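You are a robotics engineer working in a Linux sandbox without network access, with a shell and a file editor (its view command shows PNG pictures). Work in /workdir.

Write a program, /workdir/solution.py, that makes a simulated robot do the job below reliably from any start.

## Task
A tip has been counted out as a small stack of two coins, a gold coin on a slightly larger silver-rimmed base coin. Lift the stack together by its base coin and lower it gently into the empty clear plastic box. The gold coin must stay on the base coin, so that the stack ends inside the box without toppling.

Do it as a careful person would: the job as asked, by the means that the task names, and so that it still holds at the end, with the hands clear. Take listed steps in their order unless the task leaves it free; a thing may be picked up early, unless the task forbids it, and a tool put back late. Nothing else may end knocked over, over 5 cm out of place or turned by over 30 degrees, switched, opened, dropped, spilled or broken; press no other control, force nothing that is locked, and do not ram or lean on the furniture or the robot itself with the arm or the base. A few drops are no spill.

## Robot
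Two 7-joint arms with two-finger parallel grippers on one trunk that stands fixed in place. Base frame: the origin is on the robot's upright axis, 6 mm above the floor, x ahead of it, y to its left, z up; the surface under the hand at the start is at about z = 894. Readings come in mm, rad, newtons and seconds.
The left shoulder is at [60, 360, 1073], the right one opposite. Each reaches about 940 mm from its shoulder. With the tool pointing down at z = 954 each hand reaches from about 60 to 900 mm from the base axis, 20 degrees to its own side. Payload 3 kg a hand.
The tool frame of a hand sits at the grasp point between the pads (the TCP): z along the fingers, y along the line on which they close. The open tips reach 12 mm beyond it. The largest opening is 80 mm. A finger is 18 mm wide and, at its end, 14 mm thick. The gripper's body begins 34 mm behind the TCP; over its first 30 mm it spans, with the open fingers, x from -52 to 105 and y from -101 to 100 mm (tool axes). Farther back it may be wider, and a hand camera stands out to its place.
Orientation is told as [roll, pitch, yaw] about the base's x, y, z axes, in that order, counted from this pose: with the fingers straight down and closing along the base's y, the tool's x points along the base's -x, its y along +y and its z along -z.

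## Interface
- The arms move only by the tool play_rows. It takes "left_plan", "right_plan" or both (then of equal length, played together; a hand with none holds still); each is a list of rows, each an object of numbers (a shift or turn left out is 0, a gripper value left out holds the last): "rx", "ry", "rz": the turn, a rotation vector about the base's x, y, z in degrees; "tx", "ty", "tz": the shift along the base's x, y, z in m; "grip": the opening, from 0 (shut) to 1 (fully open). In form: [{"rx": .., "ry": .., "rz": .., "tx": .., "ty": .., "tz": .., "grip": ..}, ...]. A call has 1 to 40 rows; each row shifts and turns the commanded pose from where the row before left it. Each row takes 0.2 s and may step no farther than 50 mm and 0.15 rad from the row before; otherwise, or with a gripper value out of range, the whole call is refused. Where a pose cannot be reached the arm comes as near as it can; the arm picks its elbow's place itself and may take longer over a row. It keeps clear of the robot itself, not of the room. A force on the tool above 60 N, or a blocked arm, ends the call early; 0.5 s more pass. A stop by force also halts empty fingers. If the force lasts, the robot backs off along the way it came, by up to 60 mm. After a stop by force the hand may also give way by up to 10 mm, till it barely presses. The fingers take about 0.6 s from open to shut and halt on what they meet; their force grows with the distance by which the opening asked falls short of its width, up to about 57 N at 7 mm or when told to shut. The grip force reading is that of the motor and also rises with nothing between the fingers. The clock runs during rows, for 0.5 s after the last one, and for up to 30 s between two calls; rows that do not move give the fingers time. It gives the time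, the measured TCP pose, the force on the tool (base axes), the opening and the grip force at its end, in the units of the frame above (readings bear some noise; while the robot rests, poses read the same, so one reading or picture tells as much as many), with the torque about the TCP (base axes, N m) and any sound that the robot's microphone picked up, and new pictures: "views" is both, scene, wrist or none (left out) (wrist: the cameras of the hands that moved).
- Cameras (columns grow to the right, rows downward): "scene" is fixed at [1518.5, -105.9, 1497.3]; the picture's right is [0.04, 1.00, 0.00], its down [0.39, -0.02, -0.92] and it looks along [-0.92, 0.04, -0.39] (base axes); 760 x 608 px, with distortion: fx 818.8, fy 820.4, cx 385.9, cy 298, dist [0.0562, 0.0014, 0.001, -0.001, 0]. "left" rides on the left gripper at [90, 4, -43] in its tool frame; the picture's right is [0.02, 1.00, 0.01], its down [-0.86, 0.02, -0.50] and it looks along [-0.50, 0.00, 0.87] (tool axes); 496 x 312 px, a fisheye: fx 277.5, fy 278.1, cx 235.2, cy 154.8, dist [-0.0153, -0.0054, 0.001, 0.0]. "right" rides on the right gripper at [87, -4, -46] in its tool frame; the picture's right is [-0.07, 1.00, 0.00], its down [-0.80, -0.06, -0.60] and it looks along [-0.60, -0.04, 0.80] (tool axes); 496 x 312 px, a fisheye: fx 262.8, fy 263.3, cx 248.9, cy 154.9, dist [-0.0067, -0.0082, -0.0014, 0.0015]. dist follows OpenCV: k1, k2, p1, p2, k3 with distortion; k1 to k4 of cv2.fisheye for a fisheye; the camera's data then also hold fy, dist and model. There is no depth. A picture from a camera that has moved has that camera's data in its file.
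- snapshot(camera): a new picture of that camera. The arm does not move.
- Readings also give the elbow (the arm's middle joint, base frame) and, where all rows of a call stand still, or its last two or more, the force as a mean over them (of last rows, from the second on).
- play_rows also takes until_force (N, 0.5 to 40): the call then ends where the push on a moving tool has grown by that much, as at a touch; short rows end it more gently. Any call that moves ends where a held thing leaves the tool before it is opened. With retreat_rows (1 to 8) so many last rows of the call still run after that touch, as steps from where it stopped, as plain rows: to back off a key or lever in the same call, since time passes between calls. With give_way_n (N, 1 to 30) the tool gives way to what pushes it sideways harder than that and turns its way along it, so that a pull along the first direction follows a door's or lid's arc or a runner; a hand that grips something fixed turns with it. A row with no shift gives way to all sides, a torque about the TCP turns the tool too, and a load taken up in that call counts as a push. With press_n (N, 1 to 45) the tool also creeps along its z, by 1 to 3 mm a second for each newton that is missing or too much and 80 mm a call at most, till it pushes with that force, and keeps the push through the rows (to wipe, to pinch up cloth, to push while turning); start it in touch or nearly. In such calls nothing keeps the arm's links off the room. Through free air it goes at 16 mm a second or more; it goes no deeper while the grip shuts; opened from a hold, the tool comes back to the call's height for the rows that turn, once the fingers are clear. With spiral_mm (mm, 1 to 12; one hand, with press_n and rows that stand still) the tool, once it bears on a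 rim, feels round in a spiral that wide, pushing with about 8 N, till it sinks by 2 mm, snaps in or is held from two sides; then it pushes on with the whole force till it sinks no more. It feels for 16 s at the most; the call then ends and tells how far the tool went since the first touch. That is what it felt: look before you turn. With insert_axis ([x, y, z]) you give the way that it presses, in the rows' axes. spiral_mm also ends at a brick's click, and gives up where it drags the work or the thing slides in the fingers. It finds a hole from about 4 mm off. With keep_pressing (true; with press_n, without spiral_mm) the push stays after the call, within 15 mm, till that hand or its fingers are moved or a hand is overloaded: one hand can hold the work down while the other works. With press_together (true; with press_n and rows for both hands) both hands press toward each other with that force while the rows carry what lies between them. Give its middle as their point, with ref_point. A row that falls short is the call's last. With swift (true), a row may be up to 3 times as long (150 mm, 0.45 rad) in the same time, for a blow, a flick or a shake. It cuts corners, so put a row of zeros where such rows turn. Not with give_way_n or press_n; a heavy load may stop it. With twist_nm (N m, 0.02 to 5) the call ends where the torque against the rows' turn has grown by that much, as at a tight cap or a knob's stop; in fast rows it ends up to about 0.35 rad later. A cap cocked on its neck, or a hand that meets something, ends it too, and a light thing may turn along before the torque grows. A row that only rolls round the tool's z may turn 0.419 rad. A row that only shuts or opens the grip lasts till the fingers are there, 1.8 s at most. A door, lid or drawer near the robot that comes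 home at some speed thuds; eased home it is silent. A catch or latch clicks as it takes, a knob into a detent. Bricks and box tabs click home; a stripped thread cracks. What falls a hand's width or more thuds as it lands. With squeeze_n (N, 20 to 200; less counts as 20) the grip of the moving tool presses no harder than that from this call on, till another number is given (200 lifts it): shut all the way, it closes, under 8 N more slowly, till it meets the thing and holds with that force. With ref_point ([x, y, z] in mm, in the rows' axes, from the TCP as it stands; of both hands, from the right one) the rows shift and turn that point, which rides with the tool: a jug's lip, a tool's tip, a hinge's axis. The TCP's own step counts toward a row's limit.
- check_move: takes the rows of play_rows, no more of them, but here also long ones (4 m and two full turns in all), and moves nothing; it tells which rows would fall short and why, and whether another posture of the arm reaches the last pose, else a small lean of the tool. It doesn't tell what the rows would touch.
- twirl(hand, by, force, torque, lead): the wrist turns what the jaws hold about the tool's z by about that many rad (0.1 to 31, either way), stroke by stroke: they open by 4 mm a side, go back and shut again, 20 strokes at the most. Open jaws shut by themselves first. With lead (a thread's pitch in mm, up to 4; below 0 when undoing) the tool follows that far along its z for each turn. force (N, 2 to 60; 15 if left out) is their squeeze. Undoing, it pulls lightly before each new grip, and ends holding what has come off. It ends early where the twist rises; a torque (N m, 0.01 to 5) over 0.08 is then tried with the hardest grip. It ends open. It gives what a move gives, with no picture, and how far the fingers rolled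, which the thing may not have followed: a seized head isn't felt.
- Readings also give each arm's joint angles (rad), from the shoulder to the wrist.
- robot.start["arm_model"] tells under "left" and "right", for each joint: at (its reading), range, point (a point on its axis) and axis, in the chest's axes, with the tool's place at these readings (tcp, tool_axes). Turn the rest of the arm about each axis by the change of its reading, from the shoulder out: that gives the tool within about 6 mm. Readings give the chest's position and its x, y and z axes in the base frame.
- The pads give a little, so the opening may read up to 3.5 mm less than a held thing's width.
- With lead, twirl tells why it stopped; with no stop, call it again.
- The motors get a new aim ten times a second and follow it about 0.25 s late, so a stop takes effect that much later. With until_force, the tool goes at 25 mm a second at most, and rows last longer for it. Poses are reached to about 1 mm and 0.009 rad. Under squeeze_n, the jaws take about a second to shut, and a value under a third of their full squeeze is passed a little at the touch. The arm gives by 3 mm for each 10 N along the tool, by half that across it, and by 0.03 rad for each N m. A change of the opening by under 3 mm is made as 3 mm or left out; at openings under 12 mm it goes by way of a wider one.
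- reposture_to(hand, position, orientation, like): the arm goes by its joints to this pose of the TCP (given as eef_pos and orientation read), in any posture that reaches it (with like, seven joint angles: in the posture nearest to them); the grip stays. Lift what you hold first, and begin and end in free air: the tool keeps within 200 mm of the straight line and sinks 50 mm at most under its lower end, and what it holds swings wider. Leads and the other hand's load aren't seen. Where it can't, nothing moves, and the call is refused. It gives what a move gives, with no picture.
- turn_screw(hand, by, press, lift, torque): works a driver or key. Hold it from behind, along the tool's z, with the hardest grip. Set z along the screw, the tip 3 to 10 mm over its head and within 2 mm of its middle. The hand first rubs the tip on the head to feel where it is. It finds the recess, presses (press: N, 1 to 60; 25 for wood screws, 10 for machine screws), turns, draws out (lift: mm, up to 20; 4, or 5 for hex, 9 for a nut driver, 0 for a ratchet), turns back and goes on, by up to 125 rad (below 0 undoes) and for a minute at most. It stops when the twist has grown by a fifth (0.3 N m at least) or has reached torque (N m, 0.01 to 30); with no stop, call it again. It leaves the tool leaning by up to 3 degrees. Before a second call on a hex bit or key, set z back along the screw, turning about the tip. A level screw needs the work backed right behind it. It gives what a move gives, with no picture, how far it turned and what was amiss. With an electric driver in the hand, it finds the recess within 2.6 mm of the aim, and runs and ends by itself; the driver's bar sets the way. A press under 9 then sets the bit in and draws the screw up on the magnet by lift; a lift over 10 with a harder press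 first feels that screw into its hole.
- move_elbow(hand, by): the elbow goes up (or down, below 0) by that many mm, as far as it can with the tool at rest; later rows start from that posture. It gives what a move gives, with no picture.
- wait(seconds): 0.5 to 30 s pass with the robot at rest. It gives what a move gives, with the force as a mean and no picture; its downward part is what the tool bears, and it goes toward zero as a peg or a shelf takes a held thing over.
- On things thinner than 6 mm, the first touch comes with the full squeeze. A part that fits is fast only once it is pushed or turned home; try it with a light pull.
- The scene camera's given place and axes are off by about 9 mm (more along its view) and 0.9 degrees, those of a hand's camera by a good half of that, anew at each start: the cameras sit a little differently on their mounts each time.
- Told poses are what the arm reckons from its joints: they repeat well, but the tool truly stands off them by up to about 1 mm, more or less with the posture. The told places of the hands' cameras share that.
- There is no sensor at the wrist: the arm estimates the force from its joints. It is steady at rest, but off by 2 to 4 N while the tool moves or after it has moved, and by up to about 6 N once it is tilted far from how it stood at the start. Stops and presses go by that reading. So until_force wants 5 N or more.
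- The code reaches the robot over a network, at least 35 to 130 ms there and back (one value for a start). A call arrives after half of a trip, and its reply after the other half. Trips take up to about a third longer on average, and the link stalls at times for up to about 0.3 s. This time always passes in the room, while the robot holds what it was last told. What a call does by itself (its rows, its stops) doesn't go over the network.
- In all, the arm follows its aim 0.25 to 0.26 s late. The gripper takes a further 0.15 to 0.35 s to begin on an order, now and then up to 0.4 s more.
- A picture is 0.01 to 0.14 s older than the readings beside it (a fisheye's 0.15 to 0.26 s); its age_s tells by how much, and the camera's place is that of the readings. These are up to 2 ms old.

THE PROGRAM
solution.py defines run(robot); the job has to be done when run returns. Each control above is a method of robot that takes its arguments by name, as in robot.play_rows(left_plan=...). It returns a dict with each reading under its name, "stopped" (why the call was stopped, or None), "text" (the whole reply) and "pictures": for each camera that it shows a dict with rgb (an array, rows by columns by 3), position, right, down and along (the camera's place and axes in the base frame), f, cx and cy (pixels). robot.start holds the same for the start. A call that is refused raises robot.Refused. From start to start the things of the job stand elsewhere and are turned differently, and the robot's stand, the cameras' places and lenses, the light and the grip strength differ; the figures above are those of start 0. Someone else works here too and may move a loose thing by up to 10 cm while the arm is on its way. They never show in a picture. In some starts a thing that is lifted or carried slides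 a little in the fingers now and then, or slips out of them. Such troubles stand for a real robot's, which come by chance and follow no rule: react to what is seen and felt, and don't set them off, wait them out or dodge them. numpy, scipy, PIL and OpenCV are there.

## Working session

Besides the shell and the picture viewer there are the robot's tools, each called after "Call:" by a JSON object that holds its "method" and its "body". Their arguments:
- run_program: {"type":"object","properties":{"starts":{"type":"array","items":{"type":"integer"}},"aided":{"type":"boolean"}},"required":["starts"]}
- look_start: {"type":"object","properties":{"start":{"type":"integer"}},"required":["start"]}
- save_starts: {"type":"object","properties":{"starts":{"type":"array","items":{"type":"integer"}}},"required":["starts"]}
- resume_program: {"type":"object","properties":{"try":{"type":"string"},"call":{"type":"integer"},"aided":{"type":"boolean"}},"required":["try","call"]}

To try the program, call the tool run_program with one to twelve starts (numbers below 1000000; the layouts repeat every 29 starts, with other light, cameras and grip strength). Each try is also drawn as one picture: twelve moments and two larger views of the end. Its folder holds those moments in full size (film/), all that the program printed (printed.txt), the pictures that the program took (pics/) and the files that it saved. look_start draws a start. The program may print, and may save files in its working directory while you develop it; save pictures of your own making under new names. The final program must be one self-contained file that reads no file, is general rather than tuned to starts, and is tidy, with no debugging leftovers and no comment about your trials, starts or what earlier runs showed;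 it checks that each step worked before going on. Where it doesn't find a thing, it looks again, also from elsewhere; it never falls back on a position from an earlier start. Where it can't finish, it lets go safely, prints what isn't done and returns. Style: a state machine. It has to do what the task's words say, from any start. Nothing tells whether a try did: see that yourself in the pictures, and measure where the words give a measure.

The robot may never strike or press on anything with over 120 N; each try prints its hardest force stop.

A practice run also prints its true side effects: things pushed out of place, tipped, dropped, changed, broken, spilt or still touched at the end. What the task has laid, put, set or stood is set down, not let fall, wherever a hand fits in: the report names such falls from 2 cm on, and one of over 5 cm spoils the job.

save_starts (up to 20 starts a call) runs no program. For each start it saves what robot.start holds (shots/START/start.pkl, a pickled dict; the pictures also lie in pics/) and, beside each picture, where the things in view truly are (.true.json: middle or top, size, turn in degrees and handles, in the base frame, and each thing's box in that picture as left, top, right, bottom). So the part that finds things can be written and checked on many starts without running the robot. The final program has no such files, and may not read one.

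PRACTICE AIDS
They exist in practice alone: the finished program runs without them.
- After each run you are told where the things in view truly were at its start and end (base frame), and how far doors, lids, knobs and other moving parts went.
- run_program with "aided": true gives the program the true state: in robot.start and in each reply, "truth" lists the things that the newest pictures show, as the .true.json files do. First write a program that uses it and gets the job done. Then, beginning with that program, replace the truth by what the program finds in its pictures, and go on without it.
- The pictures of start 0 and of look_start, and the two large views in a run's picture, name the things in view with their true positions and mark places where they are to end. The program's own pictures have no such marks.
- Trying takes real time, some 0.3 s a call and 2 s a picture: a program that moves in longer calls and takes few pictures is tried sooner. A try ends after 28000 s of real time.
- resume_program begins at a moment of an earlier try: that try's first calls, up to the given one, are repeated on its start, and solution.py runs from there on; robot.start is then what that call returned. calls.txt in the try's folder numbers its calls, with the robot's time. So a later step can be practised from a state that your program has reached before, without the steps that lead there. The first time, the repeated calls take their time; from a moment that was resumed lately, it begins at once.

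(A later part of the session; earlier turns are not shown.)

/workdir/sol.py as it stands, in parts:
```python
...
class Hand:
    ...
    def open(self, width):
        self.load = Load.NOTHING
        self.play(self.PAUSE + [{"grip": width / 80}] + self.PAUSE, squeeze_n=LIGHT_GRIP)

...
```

Call:
{"method": "run_program", "body": {"starts": [235,236,237,238,239,240]}}

```text
start 235: the program ran to its end; ended at 180 s after 74 calls; force stops 0; side effects: none; picture: runs/073_start235/film.png
truly, at the start (base frame, mm): two euro coin middle [639.0, 101.0, 901.0], turned -85.0 degrees; note box middle [541.0, -61.0, 938.0], turned 29.0 degrees; fifty cent coin middle [639.0, 101.0, 903.0], turned -85.0 degrees; receipt pad middle [639.0, 101.0, 897.0], turned -85.0 degrees; pay out key middle [798.0, 142.0, 927.0], slid to -0.0 (shut 0.0, open 2.0); ok key middle [803.0, 90.0, 927.0], slid to -0.0 (shut 0.0, open 2.0); plus five key middle [836.0, 146.0, 927.0], slid to -0.0 (shut 0.0, open 2.0); mug middle [517.0, 616.0, 938.0], turned 134.0 degrees; desk pad middle [669.0, 541.0, 895.0], turned -85.0 degrees
truly, at the end (base frame, mm): two euro coin middle [542.0, -60.0, 898.0], turned -113.0 degrees; note box middle [541.0, -61.0, 938.0], turned 29.0 degrees; fifty cent coin middle [544.0, -58.0, 900.0], turned -113.0 degrees; receipt pad middle [640.0, 98.0, 897.0], turned -84.0 degrees; zero key middle [784.0, -112.0, 913.0], slid to -0.0 (shut 0.0, open 2.0); comma key middle [783.0, -140.0, 913.0], slid to -0.0 (shut 0.0, open 2.0); equals key middle [781.0, -168.0, 913.0], slid to -0.0 (shut 0.0, open 2.0); player card middle [820.0, -11.0, 941.0], turned -85.0 degrees; plus key middle [780.0, -196.0, 913.0], slid to -0.0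 (shut 0.0, open 2.0); one key middle [810.0, -113.0, 913.0], slid to -0.0 (shut 0.0, open 2.0); two key middle [809.0, -141.0, 913.0], slid to -0.0 (shut 0.0, open 2.0); three key middle [807.0, -169.0, 913.0], slid to -0.0 (shut 0.0, open 2.0); ok key middle [803.0, 90.0, 927.0], slid to -0.0 (shut 0.0, open 2.0); minus key middle [806.0, -197.0, 913.0], slid to -0.0 (shut 0.0, open 2.0); four key middle [836.0, -115.0, 913.0], slid to -0.0 (shut 0.0, open 2.0); player card middle [856.0, -8.0, 941.0], turned -85.0 degrees
truly, parts that move: pay out key slides from 0 (shut) to 2 (open) mm: -0 at the start, -0 to -0 on the way, -0 at the end; ok key slides from 0 (shut) to 2 (open) mm: -0 at the start, -0 to -0 on the way, -0 at the end; plus five key slides from 0 (shut) to 2 (open) mm: -0 at the start, -0 to -0 on the way, -0 at the end; plus ten key slides from 0 (shut) to 2 (open) mm: -0 at the start, -0 to -0 on the way, -0 at the end; zero key slides from 0 (shut) to 2 (open) mm: -0 at the start, -0 to -0 on the way, -0 at the end; one key slides from 0 (shut) to 2 (open) mm: -0 at the start, -0 to -0 on the way, -0 at the end; comma key slides from 0 (shut) to 2 (open) mm: -0 at the start, -0 to -0 on the way, -0 at the end; equals key slides from 0 (shut) to 2 (open) mm: -0 at the start, -0 to -0 on the way, -0 at the end
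drop [-23. -38.]
Done: the coins lie stacked in the box.
SgbAGUC[after_slip]gebAGgbAGUCHLRgbF

start 236: the program ran to its end; ended at 224 s after 91 calls; force stops 0; side effects: none; picture: runs/073_start236/film.png
truly, at the start (base frame, mm): two euro coin middle [674.0, 13.0, 912.0], turned -95.0 degrees; note box middle [548.0, -162.0, 948.0], turned 179.0 degrees; fifty cent coin middle [674.0, 13.0, 914.0], turned -95.0 degrees; receipt pad middle [674.0, 13.0, 907.0], turned -95.0 degrees; plus key middle [784.0, -315.0, 924.0], slid to -0.0 (shut 0.0, open 2.0); equals key middle [787.0, -287.0, 924.0], slid to -0.0 (shut 0.0, open 2.0); pay out key middle [838.0, 25.0, 938.0], slid to -0.0 (shut 0.0, open 2.0); comma key middle [790.0, -260.0, 924.0], slid to -0.0 (shut 0.0, open 2.0); minus key middle [810.0, -318.0, 924.0], slid to -0.0 (shut 0.0, open 2.0); ten euro banknote middle [806.0, -398.0, 909.0], its own corners [[741.0, -428.0, 909.0], [868.0, -435.0, 909.0], [871.0, -368.0, 909.0], [745.0, -361.0, 909.0]], 100% lying open; ok key middle [834.0, -26.0, 938.0], slid to -0.0 (shut 0.0, open 2.0); three key middle [813.0, -290.0, 924.0], slid to -0.0 (shut 0.0, open 2.0)
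truly, at the end (base frame, mm): two euro coin middle [546.0, -162.0, 909.0], turned -54.0 degrees; note box middle [548.0, -163.0, 948.0], turned 179.0 degrees; fifty cent coin middle [546.0, -163.0, 911.0], turned -55.0 degrees; receipt pad middle [674.0, 13.0, 907.0], turned -95.0 degrees; player card middle [807.0, -141.0, 952.0], turned -95.0 degrees; zero key middle [792.0, -232.0, 924.0], slid to -0.0 (shut 0.0, open 2.0); comma key middle [790.0, -260.0, 924.0], slid to -0.0 (shut 0.0, open 2.0); equals key middle [787.0, -287.0, 924.0], slid to -0.0 (shut 0.0, open 2.0); player card middle [843.0, -144.0, 952.0], turned -95.0 degrees; one key middle [818.0, -234.0, 924.0], slid to -0.0 (shut 0.0, open 2.0); plus key middle [784.0, -315.0, 924.0], slid to -0.0 (shut 0.0, open 2.0); two key middle [816.0, -262.0, 924.0], slid to -0.0 (shut 0.0, open 2.0); three key middle [813.0, -290.0, 924.0], slid to -0.0 (shut 0.0, open 2.0); minus key middle [810.0, -318.0, 924.0], slid to -0.0 (shut 0.0, open 2.0); four key middle [844.0, -237.0, 924.0], slid to -0.0 (shut 0.0, open 2.0); ok key middle [834.0, -26.0, 938.0], slid to -0.0 (shut 0.0, open 2.0)
truly, parts that move: plus key slides from 0 (shut) to 2 (open) mm: -0 at the start, -0 to -0 on the way, -0 at the end; equals key slides from 0 (shut) to 2 (open) mm: -0 at the start, -0 to -0 on the way, -0 at the end; pay out key slides from 0 (shut) to 2 (open) mm: -0 at the start, -0 to -0 on the way, -0 at the end; comma key slides from 0 (shut) to 2 (open) mm: -0 at the start, -0 to -0 on the way, -0 at the end; minus key slides from 0 (shut) to 2 (open) mm: -0 at the start, -0 to -0 on the way, -0 at the end; ok key slides from 0 (shut) to 2 (open) mm: -0 at the start, -0 to -0 on the way, -0 at the end; three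 key slides from 0 (shut) to 2 (open) mm: -0 at the start, -0 to -0 on the way, -0 at the end; plus ten key slides from 0 (shut) to 2 (open) mm: -0 at the start, -0 to -0 on the way, -0 at the end
drop [-49. -67.]
Done: the coins lie stacked in the box.
SgbAGUC[after_slip]gebAGgbAGgbAGUCHLRgbF

start 237: the program ran to its end; ended at 247 s after 99 calls; force stops 0; side effects: none; picture: runs/073_start237/film.png
truly, at the start (base frame, mm): two euro coin middle [669.0, 120.0, 911.0], turned -86.0 degrees; note box middle [662.0, -38.0, 948.0], turned 3.0 degrees; plus key middle [782.0, -183.0, 924.0], slid to -0.0 (shut 0.0, open 2.0); fifty cent coin middle [669.0, 120.0, 914.0], turned -86.0 degrees; equals key middle [780.0, -155.0, 924.0], slid to -0.0 (shut 0.0, open 2.0); receipt pad middle [669.0, 120.0, 907.0], turned -86.0 degrees; comma key middle [778.0, -127.0, 924.0], slid to -0.0 (shut 0.0, open 2.0); zero key middle [776.0, -99.0, 924.0], slid to -0.0 (shut 0.0, open 2.0); minus key middle [808.0, -181.0, 924.0], slid to -0.0 (shut 0.0, open 2.0); mug middle [561.0, 638.0, 949.0], turned 133.0 degrees; three key middle [806.0, -153.0, 924.0], slid to -0.0 (shut 0.0, open 2.0); desk pad middle [711.0, 558.0, 906.0], turned -86.0 degrees; two key middle [804.0, -125.0, 924.0], slid to -0.0 (shut 0.0, open 2.0); pay out key middle [829.0, 156.0, 938.0], slid to -0.0 (shut 0.0, open 2.0); one key middle [802.0, -97.0, 924.0], slid to -0.0 (shut 0.0, open 2.0); times key middle [834.0, -179.0, 924.0], slid to -0.0 (shut 0.0, open 2.0)
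truly, at the end (base frame, mm): two euro coin middle [664.0, -37.0, 908.0], turned -85.0 degrees; note box middle [663.0, -38.0, 948.0], turned 2.0 degrees; fifty cent coin middle [664.0, -38.0, 911.0], turned -85.0 degrees; player card middle [823.0, -12.0, 952.0], turned -86.0 degrees; zero key middle [776.0, -99.0, 924.0], slid to -0.0 (shut 0.0, open 2.0); comma key middle [778.0, -127.0, 924.0], slid to -0.0 (shut 0.0, open 2.0); one key middle [802.0, -97.0, 924.0], slid to -0.0 (shut 0.0, open 2.0); equals key middle [780.0, -155.0, 924.0], slid to -0.0 (shut 0.0, open 2.0); two key middle [804.0, -125.0, 924.0], slid to -0.0 (shut 0.0, open 2.0); player card middle [859.0, -10.0, 952.0], turned -86.0 degrees; receipt pad middle [670.0, 111.0, 907.0], turned -85.0 degrees; four key middle [828.0, -95.0, 924.0], slid to -0.0 (shut 0.0, open 2.0); three key middle [806.0, -153.0, 924.0], slid to -0.0 (shut 0.0, open 2.0); plus key middle [782.0, -183.0, 924.0], slid to -0.0 (shut 0.0, open 2.0); five key middle [830.0, -123.0, 924.0], slid to -0.0 (shut 0.0, open 2.0); seven key middle [854.0, -94.0, 924.0], slid to -0.0 (shut 0.0, open 2.0)
truly, parts that move: plus key slides from 0 (shut) to 2 (open) mm: -0 at the start, -0 to -0 on the way, -0 at the end; equals key slides from 0 (shut) to 2 (open) mm: -0 at the start, -0 to -0 on the way, -0 at the end; comma key slides from 0 (shut) to 2 (open) mm: -0 at the start, -0 to -0 on the way, -0 at the end; zero key slides from 0 (shut) to 2 (open) mm: -0 at the start, -0 to -0 on the way, -0 at the end; minus key slides from 0 (shut) to 2 (open) mm: -0 at the start, -0 to -0 on the way, -0 at the end; three key slides from 0 (shut) to 2 (open) mm: -0 at the start, -0 to -0 on the way, -0 at the end; two key slides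 from 0 (shut) to 2 (open) mm: -0 at the start, -0 to -0 on the way, -0 at the end; pay out key slides from 0 (shut) to 2 (open) mm: -0 at the start, -0 to -0 on the way, -0 at the end
drop [ -2. -54.]
Done: the coins lie stacked in the box.
SgbAGUC[after_slip]gebAGgb[make_room]gbAGUCHLRgb[return_box]gbF

start 238: the program ran to its end; ended at 175 s after 73 calls; force stops 0; side effects: none; picture: runs/073_start238/film.png
truly, at the start (base frame, mm): two euro coin middle [640.0, 45.0, 912.0], turned -92.0 degrees; note box middle [585.0, -131.0, 949.0], turned -160.0 degrees; fifty cent coin middle [640.0, 45.0, 915.0], turned -92.0 degrees; receipt pad middle [640.0, 45.0, 908.0], turned -92.0 degrees; equals key middle [774.0, -245.0, 925.0], slid to -0.0 (shut 0.0, open 2.0); plus key middle [771.0, -273.0, 925.0], slid to -0.0 (shut 0.0, open 2.0); comma key middle [777.0, -218.0, 925.0], slid to -0.0 (shut 0.0, open 2.0); player card middle [788.0, -107.0, 953.0], turned -94.0 degrees; zero key middle [780.0, -190.0, 925.0], slid to -0.0 (shut 0.0, open 2.0)
truly, at the end (base frame, mm): two euro coin middle [579.0, -129.0, 909.0], turned -46.0 degrees; note box middle [585.0, -131.0, 949.0], turned -160.0 degrees; fifty cent coin middle [581.0, -129.0, 912.0], turned -52.0 degrees; player card middle [788.0, -107.0, 953.0], turned -94.0 degrees; zero key middle [780.0, -190.0, 925.0], slid to -0.0 (shut 0.0, open 2.0); receipt pad middle [642.0, 51.0, 908.0], turned -92.0 degrees; comma key middle [777.0, -218.0, 925.0], slid to -0.0 (shut 0.0, open 2.0); player card middle [824.0, -109.0, 953.0], turned -94.0 degrees; equals key middle [774.0, -245.0, 925.0], slid to -0.0 (shut 0.0, open 2.0); one key middle [805.0, -192.0, 925.0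], slid to -0.0 (shut 0.0, open 2.0); plus key middle [771.0, -273.0, 925.0], slid to -0.0 (shut 0.0, open 2.0); two key middle [803.0, -220.0, 925.0], slid to -0.0 (shut 0.0, open 2.0); three key middle [800.0, -248.0, 925.0], slid to -0.0 (shut 0.0, open 2.0); ok key middle [801.0, 14.0, 939.0], slid to -0.0 (shut 0.0, open 2.0); four key middle [831.0, -195.0, 925.0], slid to -0.0 (shut 0.0, open 2.0); player card middle [860.0, -112.0, 953.0], turned -94.0 degrees
truly, parts that move: equals key slides from 0 (shut) to 2 (open) mm: -0 at the start, -0 to -0 on the way, -0 at the end; plus key slides from 0 (shut) to 2 (open) mm: -0 at the start, -0 to -0 on the way, -0 at the end; comma key slides from 0 (shut) to 2 (open) mm: -0 at the start, -0 to -0 on the way, -0 at the end; zero key slides from 0 (shut) to 2 (open) mm: -0 at the start, -0 to -0 on the way, -0 at the end; ok key slides from 0 (shut) to 2 (open) mm: -0 at the start, -0 to -0 on the way, -0 at the end; pay out key slides from 0 (shut) to 2 (open) mm: -0 at the start, -0 to -0 on the way, -0 at the end; plus ten key slides from 0 (shut) to 2 (open) mm: -0 at the start, -0 to -0 on the way, -0 at the end; plus five key slides from 0 (shut) to 2 (open) mm: -0 at the start, -0 to -0 on the way, -0 at the end
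drop [-21. -68.]
Done: the coins lie stacked in the box.
SgbAGUC[after_slip]gebAGgbAGUCHLRgbF

start 239: the program ran to its end; ended at 237 s after 92 calls; force stops 0; side effects: none; picture: runs/073_start239/film.png
truly, at the start (base frame, mm): two euro coin middle [628.0, 136.0, 910.0], turned -87.0 degrees; note box middle [675.0, 9.0, 947.0], turned 101.0 degrees; fifty cent coin middle [628.0, 136.0, 912.0], turned -87.0 degrees; pay out key middle [788.0, 171.0, 936.0], slid to -0.0 (shut 0.0, open 2.0); receipt pad middle [628.0, 136.0, 906.0], turned -87.0 degrees; plus five key middle [826.0, 173.0, 936.0], slid to -0.0 (shut 0.0, open 2.0); ok key middle [791.0, 119.0, 936.0], slid to -0.0 (shut 0.0, open 2.0)
truly, at the end (base frame, mm): two euro coin middle [636.0, -44.0, 907.0], turned -121.0 degrees; note box middle [639.0, -41.0, 947.0], turned 101.0 degrees; fifty cent coin middle [641.0, -36.0, 909.0], turned -124.0 degrees; player card middle [781.0, 2.0, 951.0], turned -87.0 degrees; player card middle [817.0, 5.0, 951.0], turned -87.0 degrees; zero key middle [775.0, -104.0, 922.0], slid to -0.0 (shut 0.0, open 2.0); comma key middle [777.0, -132.0, 922.0], slid to -0.0 (shut 0.0, open 2.0); one key middle [801.0, -103.0, 922.0], slid to -0.0 (shut 0.0, open 2.0); equals key middle [778.0, -160.0, 922.0], slid to -0.0 (shut 0.0, open 2.0); two key middle [803.0, -131.0, 922.0], slid to -0.0 (shut 0.0, open 2.0); player card middle [853.0, 7.0, 951.0], turned -87.0 degrees; receipt pad middle [629.0, 136.0, 906.0], turned -87.0 degrees; four key middle [827.0, -101.0, 922.0], slid to -0.0 (shut 0.0, open 2.0); three key middle [804.0, -158.0, 922.0], slid to -0.0 (shut 0.0, open 2.0); plus key middle [780.0, -188.0, 922.0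], slid to -0.0 (shut 0.0, open 2.0); ok key middle [791.0, 119.0, 936.0], slid to -0.0 (shut 0.0, open 2.0)
truly, parts that move: pay out key slides from 0 (shut) to 2 (open) mm: -0 at the start, -0 to -0 on the way, -0 at the end; plus five key slides from 0 (shut) to 2 (open) mm: -0 at the start, -0 to -0 on the way, -0 at the end; ok key slides from 0 (shut) to 2 (open) mm: -0 at the start, -0 to -0 on the way, -0 at the end; plus ten key slides from 0 (shut) to 2 (open) mm: -0 at the start, -0 to -0 on the way, -0 at the end; zero key slides from 0 (shut) to 2 (open) mm: -0 at the start, -0 to -0 on the way, -0 at the end; one key slides from 0 (shut) to 2 (open) mm: -0 at the start, -0 to -0 on the way, -0 at the end; comma key slides from 0 (shut) to 2 (open) mm: -0 at the start, -0 to -0 on the way, -0 at the end; four key slides from 0 (shut) to 2 (open) mm: -0 at the start, -0 to -0 on the way, -0 at the end
drop [ 23. -61.]
Done: the coins lie stacked in the box.
SgbAGUC[after_slip]gb[make_room]gbAGgbAGUCHLRgb[return_box]gbF

start 240: the program ran to its end; ended at 301 s after 126 calls; force stops 0; side effects: none; picture: runs/073_start240/film.png
truly, at the start (base frame, mm): two euro coin middle [649.0, -11.0, 910.0], turned -96.0 degrees; note box middle [548.0, -184.0, 947.0], turned 99.0 degrees; plus key middle [748.0, -355.0, 922.0], slid to -0.0 (shut 0.0, open 2.0); fifty cent coin middle [649.0, -11.0, 912.0], turned -96.0 degrees; equals key middle [751.0, -327.0, 922.0], slid to -0.0 (shut 0.0, open 2.0); receipt pad middle [649.0, -11.0, 906.0], turned -96.0 degrees; comma key middle [753.0, -299.0, 922.0], slid to -0.0 (shut 0.0, open 2.0); minus key middle [774.0, -358.0, 922.0], slid to -0.0 (shut 0.0, open 2.0); three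 key middle [776.0, -330.0, 922.0], slid to -0.0 (shut 0.0, open 2.0); zero key middle [756.0, -272.0, 922.0], slid to -0.0 (shut 0.0, open 2.0); ten euro banknote middle [773.0, -425.0, 907.0], its own corners [[707.0, -454.0, 907.0], [834.0, -463.0, 907.0], [839.0, -396.0, 907.0], [712.0, -387.0, 907.0]], 100% lying open; two key middle [779.0, -302.0, 922.0], slid to -0.0 (shut 0.0, open 2.0); times key middle [799.0, -360.0, 922.0], slid to -0.0 (shut 0.0, open 2.0); six key middle [802.0, -333.0, 922.0], slid to -0.0 (shut 0.0, open 2.0); one key middle [782.0, -274.0, 922.0], slid to -0.0 (shut 0.0, open 2.0); player card middle [746.0, -180.0, 950.0], turned -93.0 degrees
truly, at the end (base frame, mm): two euro coin middle [547.0, -183.0, 907.0], turned 86.0 degrees; note box middle [548.0, -184.0, 947.0], turned 99.0 degrees; fifty cent coin middle [547.0, -184.0, 909.0], turned -24.0 degrees; player card middle [746.0, -180.0, 950.0], turned -93.0 degrees; player card middle [782.0, -181.0, 950.0], turned -93.0 degrees; receipt pad middle [649.0, -13.0, 906.0], turned -95.0 degrees; zero key middle [756.0, -272.0, 922.0], slid to -0.0 (shut 0.0, open 2.0); comma key middle [753.0, -299.0, 922.0], slid to -0.0 (shut 0.0, open 2.0); player card middle [818.0, -183.0, 950.0], turned -93.0 degrees; equals key middle [751.0, -327.0, 922.0], slid to -0.0 (shut 0.0, open 2.0); one key middle [782.0, -274.0, 922.0], slid to -0.0 (shut 0.0, open 2.0); two key middle [779.0, -302.0, 922.0], slid to -0.0 (shut 0.0, open 2.0); plus key middle [748.0, -355.0, 922.0], slid to -0.0 (shut 0.0, open 2.0); three key middle [776.0, -330.0, 922.0], slid to -0.0 (shut 0.0, open 2.0); card rack middle [816.0, -183.0, 916.0], turned -93.0 degrees; four key middle [808.0, -277.0,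 922.0], slid to -0.0 (shut 0.0, open 2.0)
truly, parts that move: plus key slides from 0 (shut) to 2 (open) mm: -0 at the start, -0 to -0 on the way, -0 at the end; equals key slides from 0 (shut) to 2 (open) mm: -0 at the start, -0 to -0 on the way, -0 at the end; comma key slides from 0 (shut) to 2 (open) mm: -0 at the start, -0 to -0 on the way, -0 at the end; minus key slides from 0 (shut) to 2 (open) mm: -0 at the start, -0 to -0 on the way, -0 at the end; three key slides from 0 (shut) to 2 (open) mm: -0 at the start, -0 to -0 on the way, -0 at the end; zero key slides from 0 (shut) to 2 (open) mm: -0 at the start, -0 to -0 on the way, -0 at the end; two key slides from 0 (shut) to 2 (open) mm: -0 at the start, -0 to -0 on the way, -0 at the end; times key slides from 0 (shut) to 2 (open) mm: -0 at the start, -0 to -0 on the way, -0 at the end
drop [-40. -68.]
Done: the coins lie stacked in the box.
SgbAGUC[after_slip]gebAGU[after_slip]gebAGU[restack]gbAGgbAGgbAGUCHLRgbF
```

```bash
cd /workdir; cp sol.py solution.py; rm -rf src_v20; cp -r src src_v20
```

```text
(no output)
```

```bash
cd /workdir && cmp sol.py solution.py && echo same && wc -l solution.py && python3 -c "import ast,sys;ast.parse(open('solution.py').read())" && grep -n "open(\|imwrite\|truth\|\.save" solution.py; sed -n 1,120p solution.py
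```

```text
same
1342 solution.py
704:    def open(self, width):
880:        hand.open(40 + 2 * length(shift))
911:        hand.open(40)
960:        self.hand.open(30)
1082:            hand.open(24)
1258:        self.hand.open(36)
1267:        hand.open(24)
1271:            hand.open(24)
1283:            hand.open(24)
"""Lift a stack of two coins by its base coin and lower it into the clear box.

The hand camera finds the coins and the box; its mount is calibrated on the coins on the way.
The fingertips feel for the surface under the stack, so that they close on the base coin.
They then go into the box along its diagonal until the hand meets the rim, and open there.

Lengths are in mm and angles in rad, in the robot's base frame.
"""
from collections import Counter, deque
from dataclasses import dataclass
from enum import Enum, auto
from functools import cached_property

import cv2
import numpy as np
from scipy import ndimage
from scipy.optimize import least_squares
from scipy.spatial.transform import Rotation

# The things of the job.
GOLD_RADIUS, GOLD_THICK = 12.1, 2.4
BASE_RADIUS, BASE_THICK = 12.9, 2.2
CORE_RADIUS = 9.2                   # the yellow middle of the base coin
STACK_TOP = 10.5                    # of the stack on its pad, over the counter
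BOX_HALF, BOX_HEIGHT, BOX_WALL = 45.0, 88.0, 2.0
SLOT_HALF, SILL_HEIGHT = 20.0, 12.0
ROUGH_COUNTER_Z = 900.0             # until it has been measured

# The robot.
SHOULDERS = {"left": np.array([60.0, 360.0, 1073.0]), "right": np.array([60.0, -360.0, 1073.0])}
TIP = 12.0                          # the fingertips, under the TCP
PALM = 34.0                         # the hand's body, over the TCP
CAMERA_OUT, CAMERA_UP = 90.0, 45.0  # roughly, from the TCP
BODY_PARTS = (((0, 0), (32, 104)), ((0, 0), (52, 18)), ((-70, 0), (55, 30)))  # middles, half sizes
FINGER_CORNERS = np.array([[10, 41], [10, -41], [-10, 41], [-10, -41]])
FIRM_GRIP, LIGHT_GRIP = 55.0, 20.0  # N
GIVE, GIVE_PER_NEWTON = 1.0, 0.018  # by which the opening reads under a held coin's width

# Heights of the TCP over the counter.
SURVEY_HEIGHT = 230.0
TRAVEL_HEIGHT = 135.0
CARRY_HEIGHT = BOX_HEIGHT + TIP + 12.0


# ------------------------------------------------------------------ geometry

def heading(angle):
    return np.stack([np.cos(angle), np.sin(angle)], -1)


def bearing(xy):
    return np.arctan2(xy[..., 1], xy[..., 0])


def at_height(xy, z):
    xy = np.asarray(xy, float)
    return np.concatenate([xy, np.broadcast_to(z, xy.shape[:-1])[..., None]], -1)


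def turned(xy, angle):
    c, s = np.cos(angle), np.sin(angle)
    xy = np.asarray(xy, float)
    return np.stack([c * xy[..., 0] - s * xy[..., 1], s * xy[..., 0] + c * xy[..., 1]], -1)


def wrapped(angle, period):
    return (angle + period / 2) % period - period / 2


def length(vectors):
    return np.linalg.norm(vectors, axis=-1)


def lattice(*axes):
    return np.stack(np.meshgrid(*axes, indexing="ij"), -1)


def square_grid(centre, half, step):
    offsets = np.arange(-half, half + step / 2, step)
    return lattice(centre[0] + offsets, centre[1] + offsets)


def peaks(score, spacing, count):
    """Indices of the highest local maxima of a map."""
    cells = np.argwhere((score == ndimage.maximum_filter(score, spacing)) & (score > 0))
    return [tuple(cell) for cell in cells[np.argsort(-score[tuple(cells.T)])[:count]]]


def blurred(image, sigma):
    return cv2.GaussianBlur(image, (0, 0), sigma)


# ------------------------------------------------------------------- cameras

LINE_TURNS = 16


def log_tones(rgb):
    """Brightness, yellowness and redness, on a log scale so that a shadow keeps the colour."""
    r, g, b = np.moveaxis(np.log(rgb.astype(np.float32) + 12), -1, 0)
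    return np.stack([(r + g + b) / 3, (r + g) / 2 - b, r - g], -1)


def thin_lines(rgb):
    """Thin dark or bluish lines on a plain ground: one map per direction, stacked."""
    smooth = blurred(rgb, 0.7)
    ground = log_tones(cv2.medianBlur(smooth.round().astype(np.uint8), 11))
    detail = log_tones(smooth) - ground
    signal = -detail[..., 0] - 2.0 * detail[..., 1]
    signal = np.maximum(signal, np.maximum(-2.5 * detail[..., 1], 0.5 * detail[..., 0]))
    lit = ground[..., 0] > np.percentile(ground[..., 0], 75) - 1.2
    noise = 1.5 * np.median(np.abs(detail[..., 0] + 2.0 * detail[..., 1])[lit])
    lines = np.clip((signal - noise) / (0.03 + 2 * noise), 0, 1) * lit
    busy = cv2.medianBlur(cv2.convertScaleAbs(detail[..., 0], alpha=1000), 19) / 1000
    plain = 1 / (1 + (np.maximum(busy - noise / 2, 0) / 0.022) ** 4)
    offsets = lattice(*[np.arange(-12, 13)] * 2)[..., ::-1]
    maps = []
    for turn in range(LINE_TURNS):
        along, across = np.moveaxis(turned(offsets, -turn * np.pi / LINE_TURNS), -1, 0)
        core, flank = (np.exp(-along ** 2 / 32 - across ** 2 / (2 * w * w)) for w in (0.8, 5))
```

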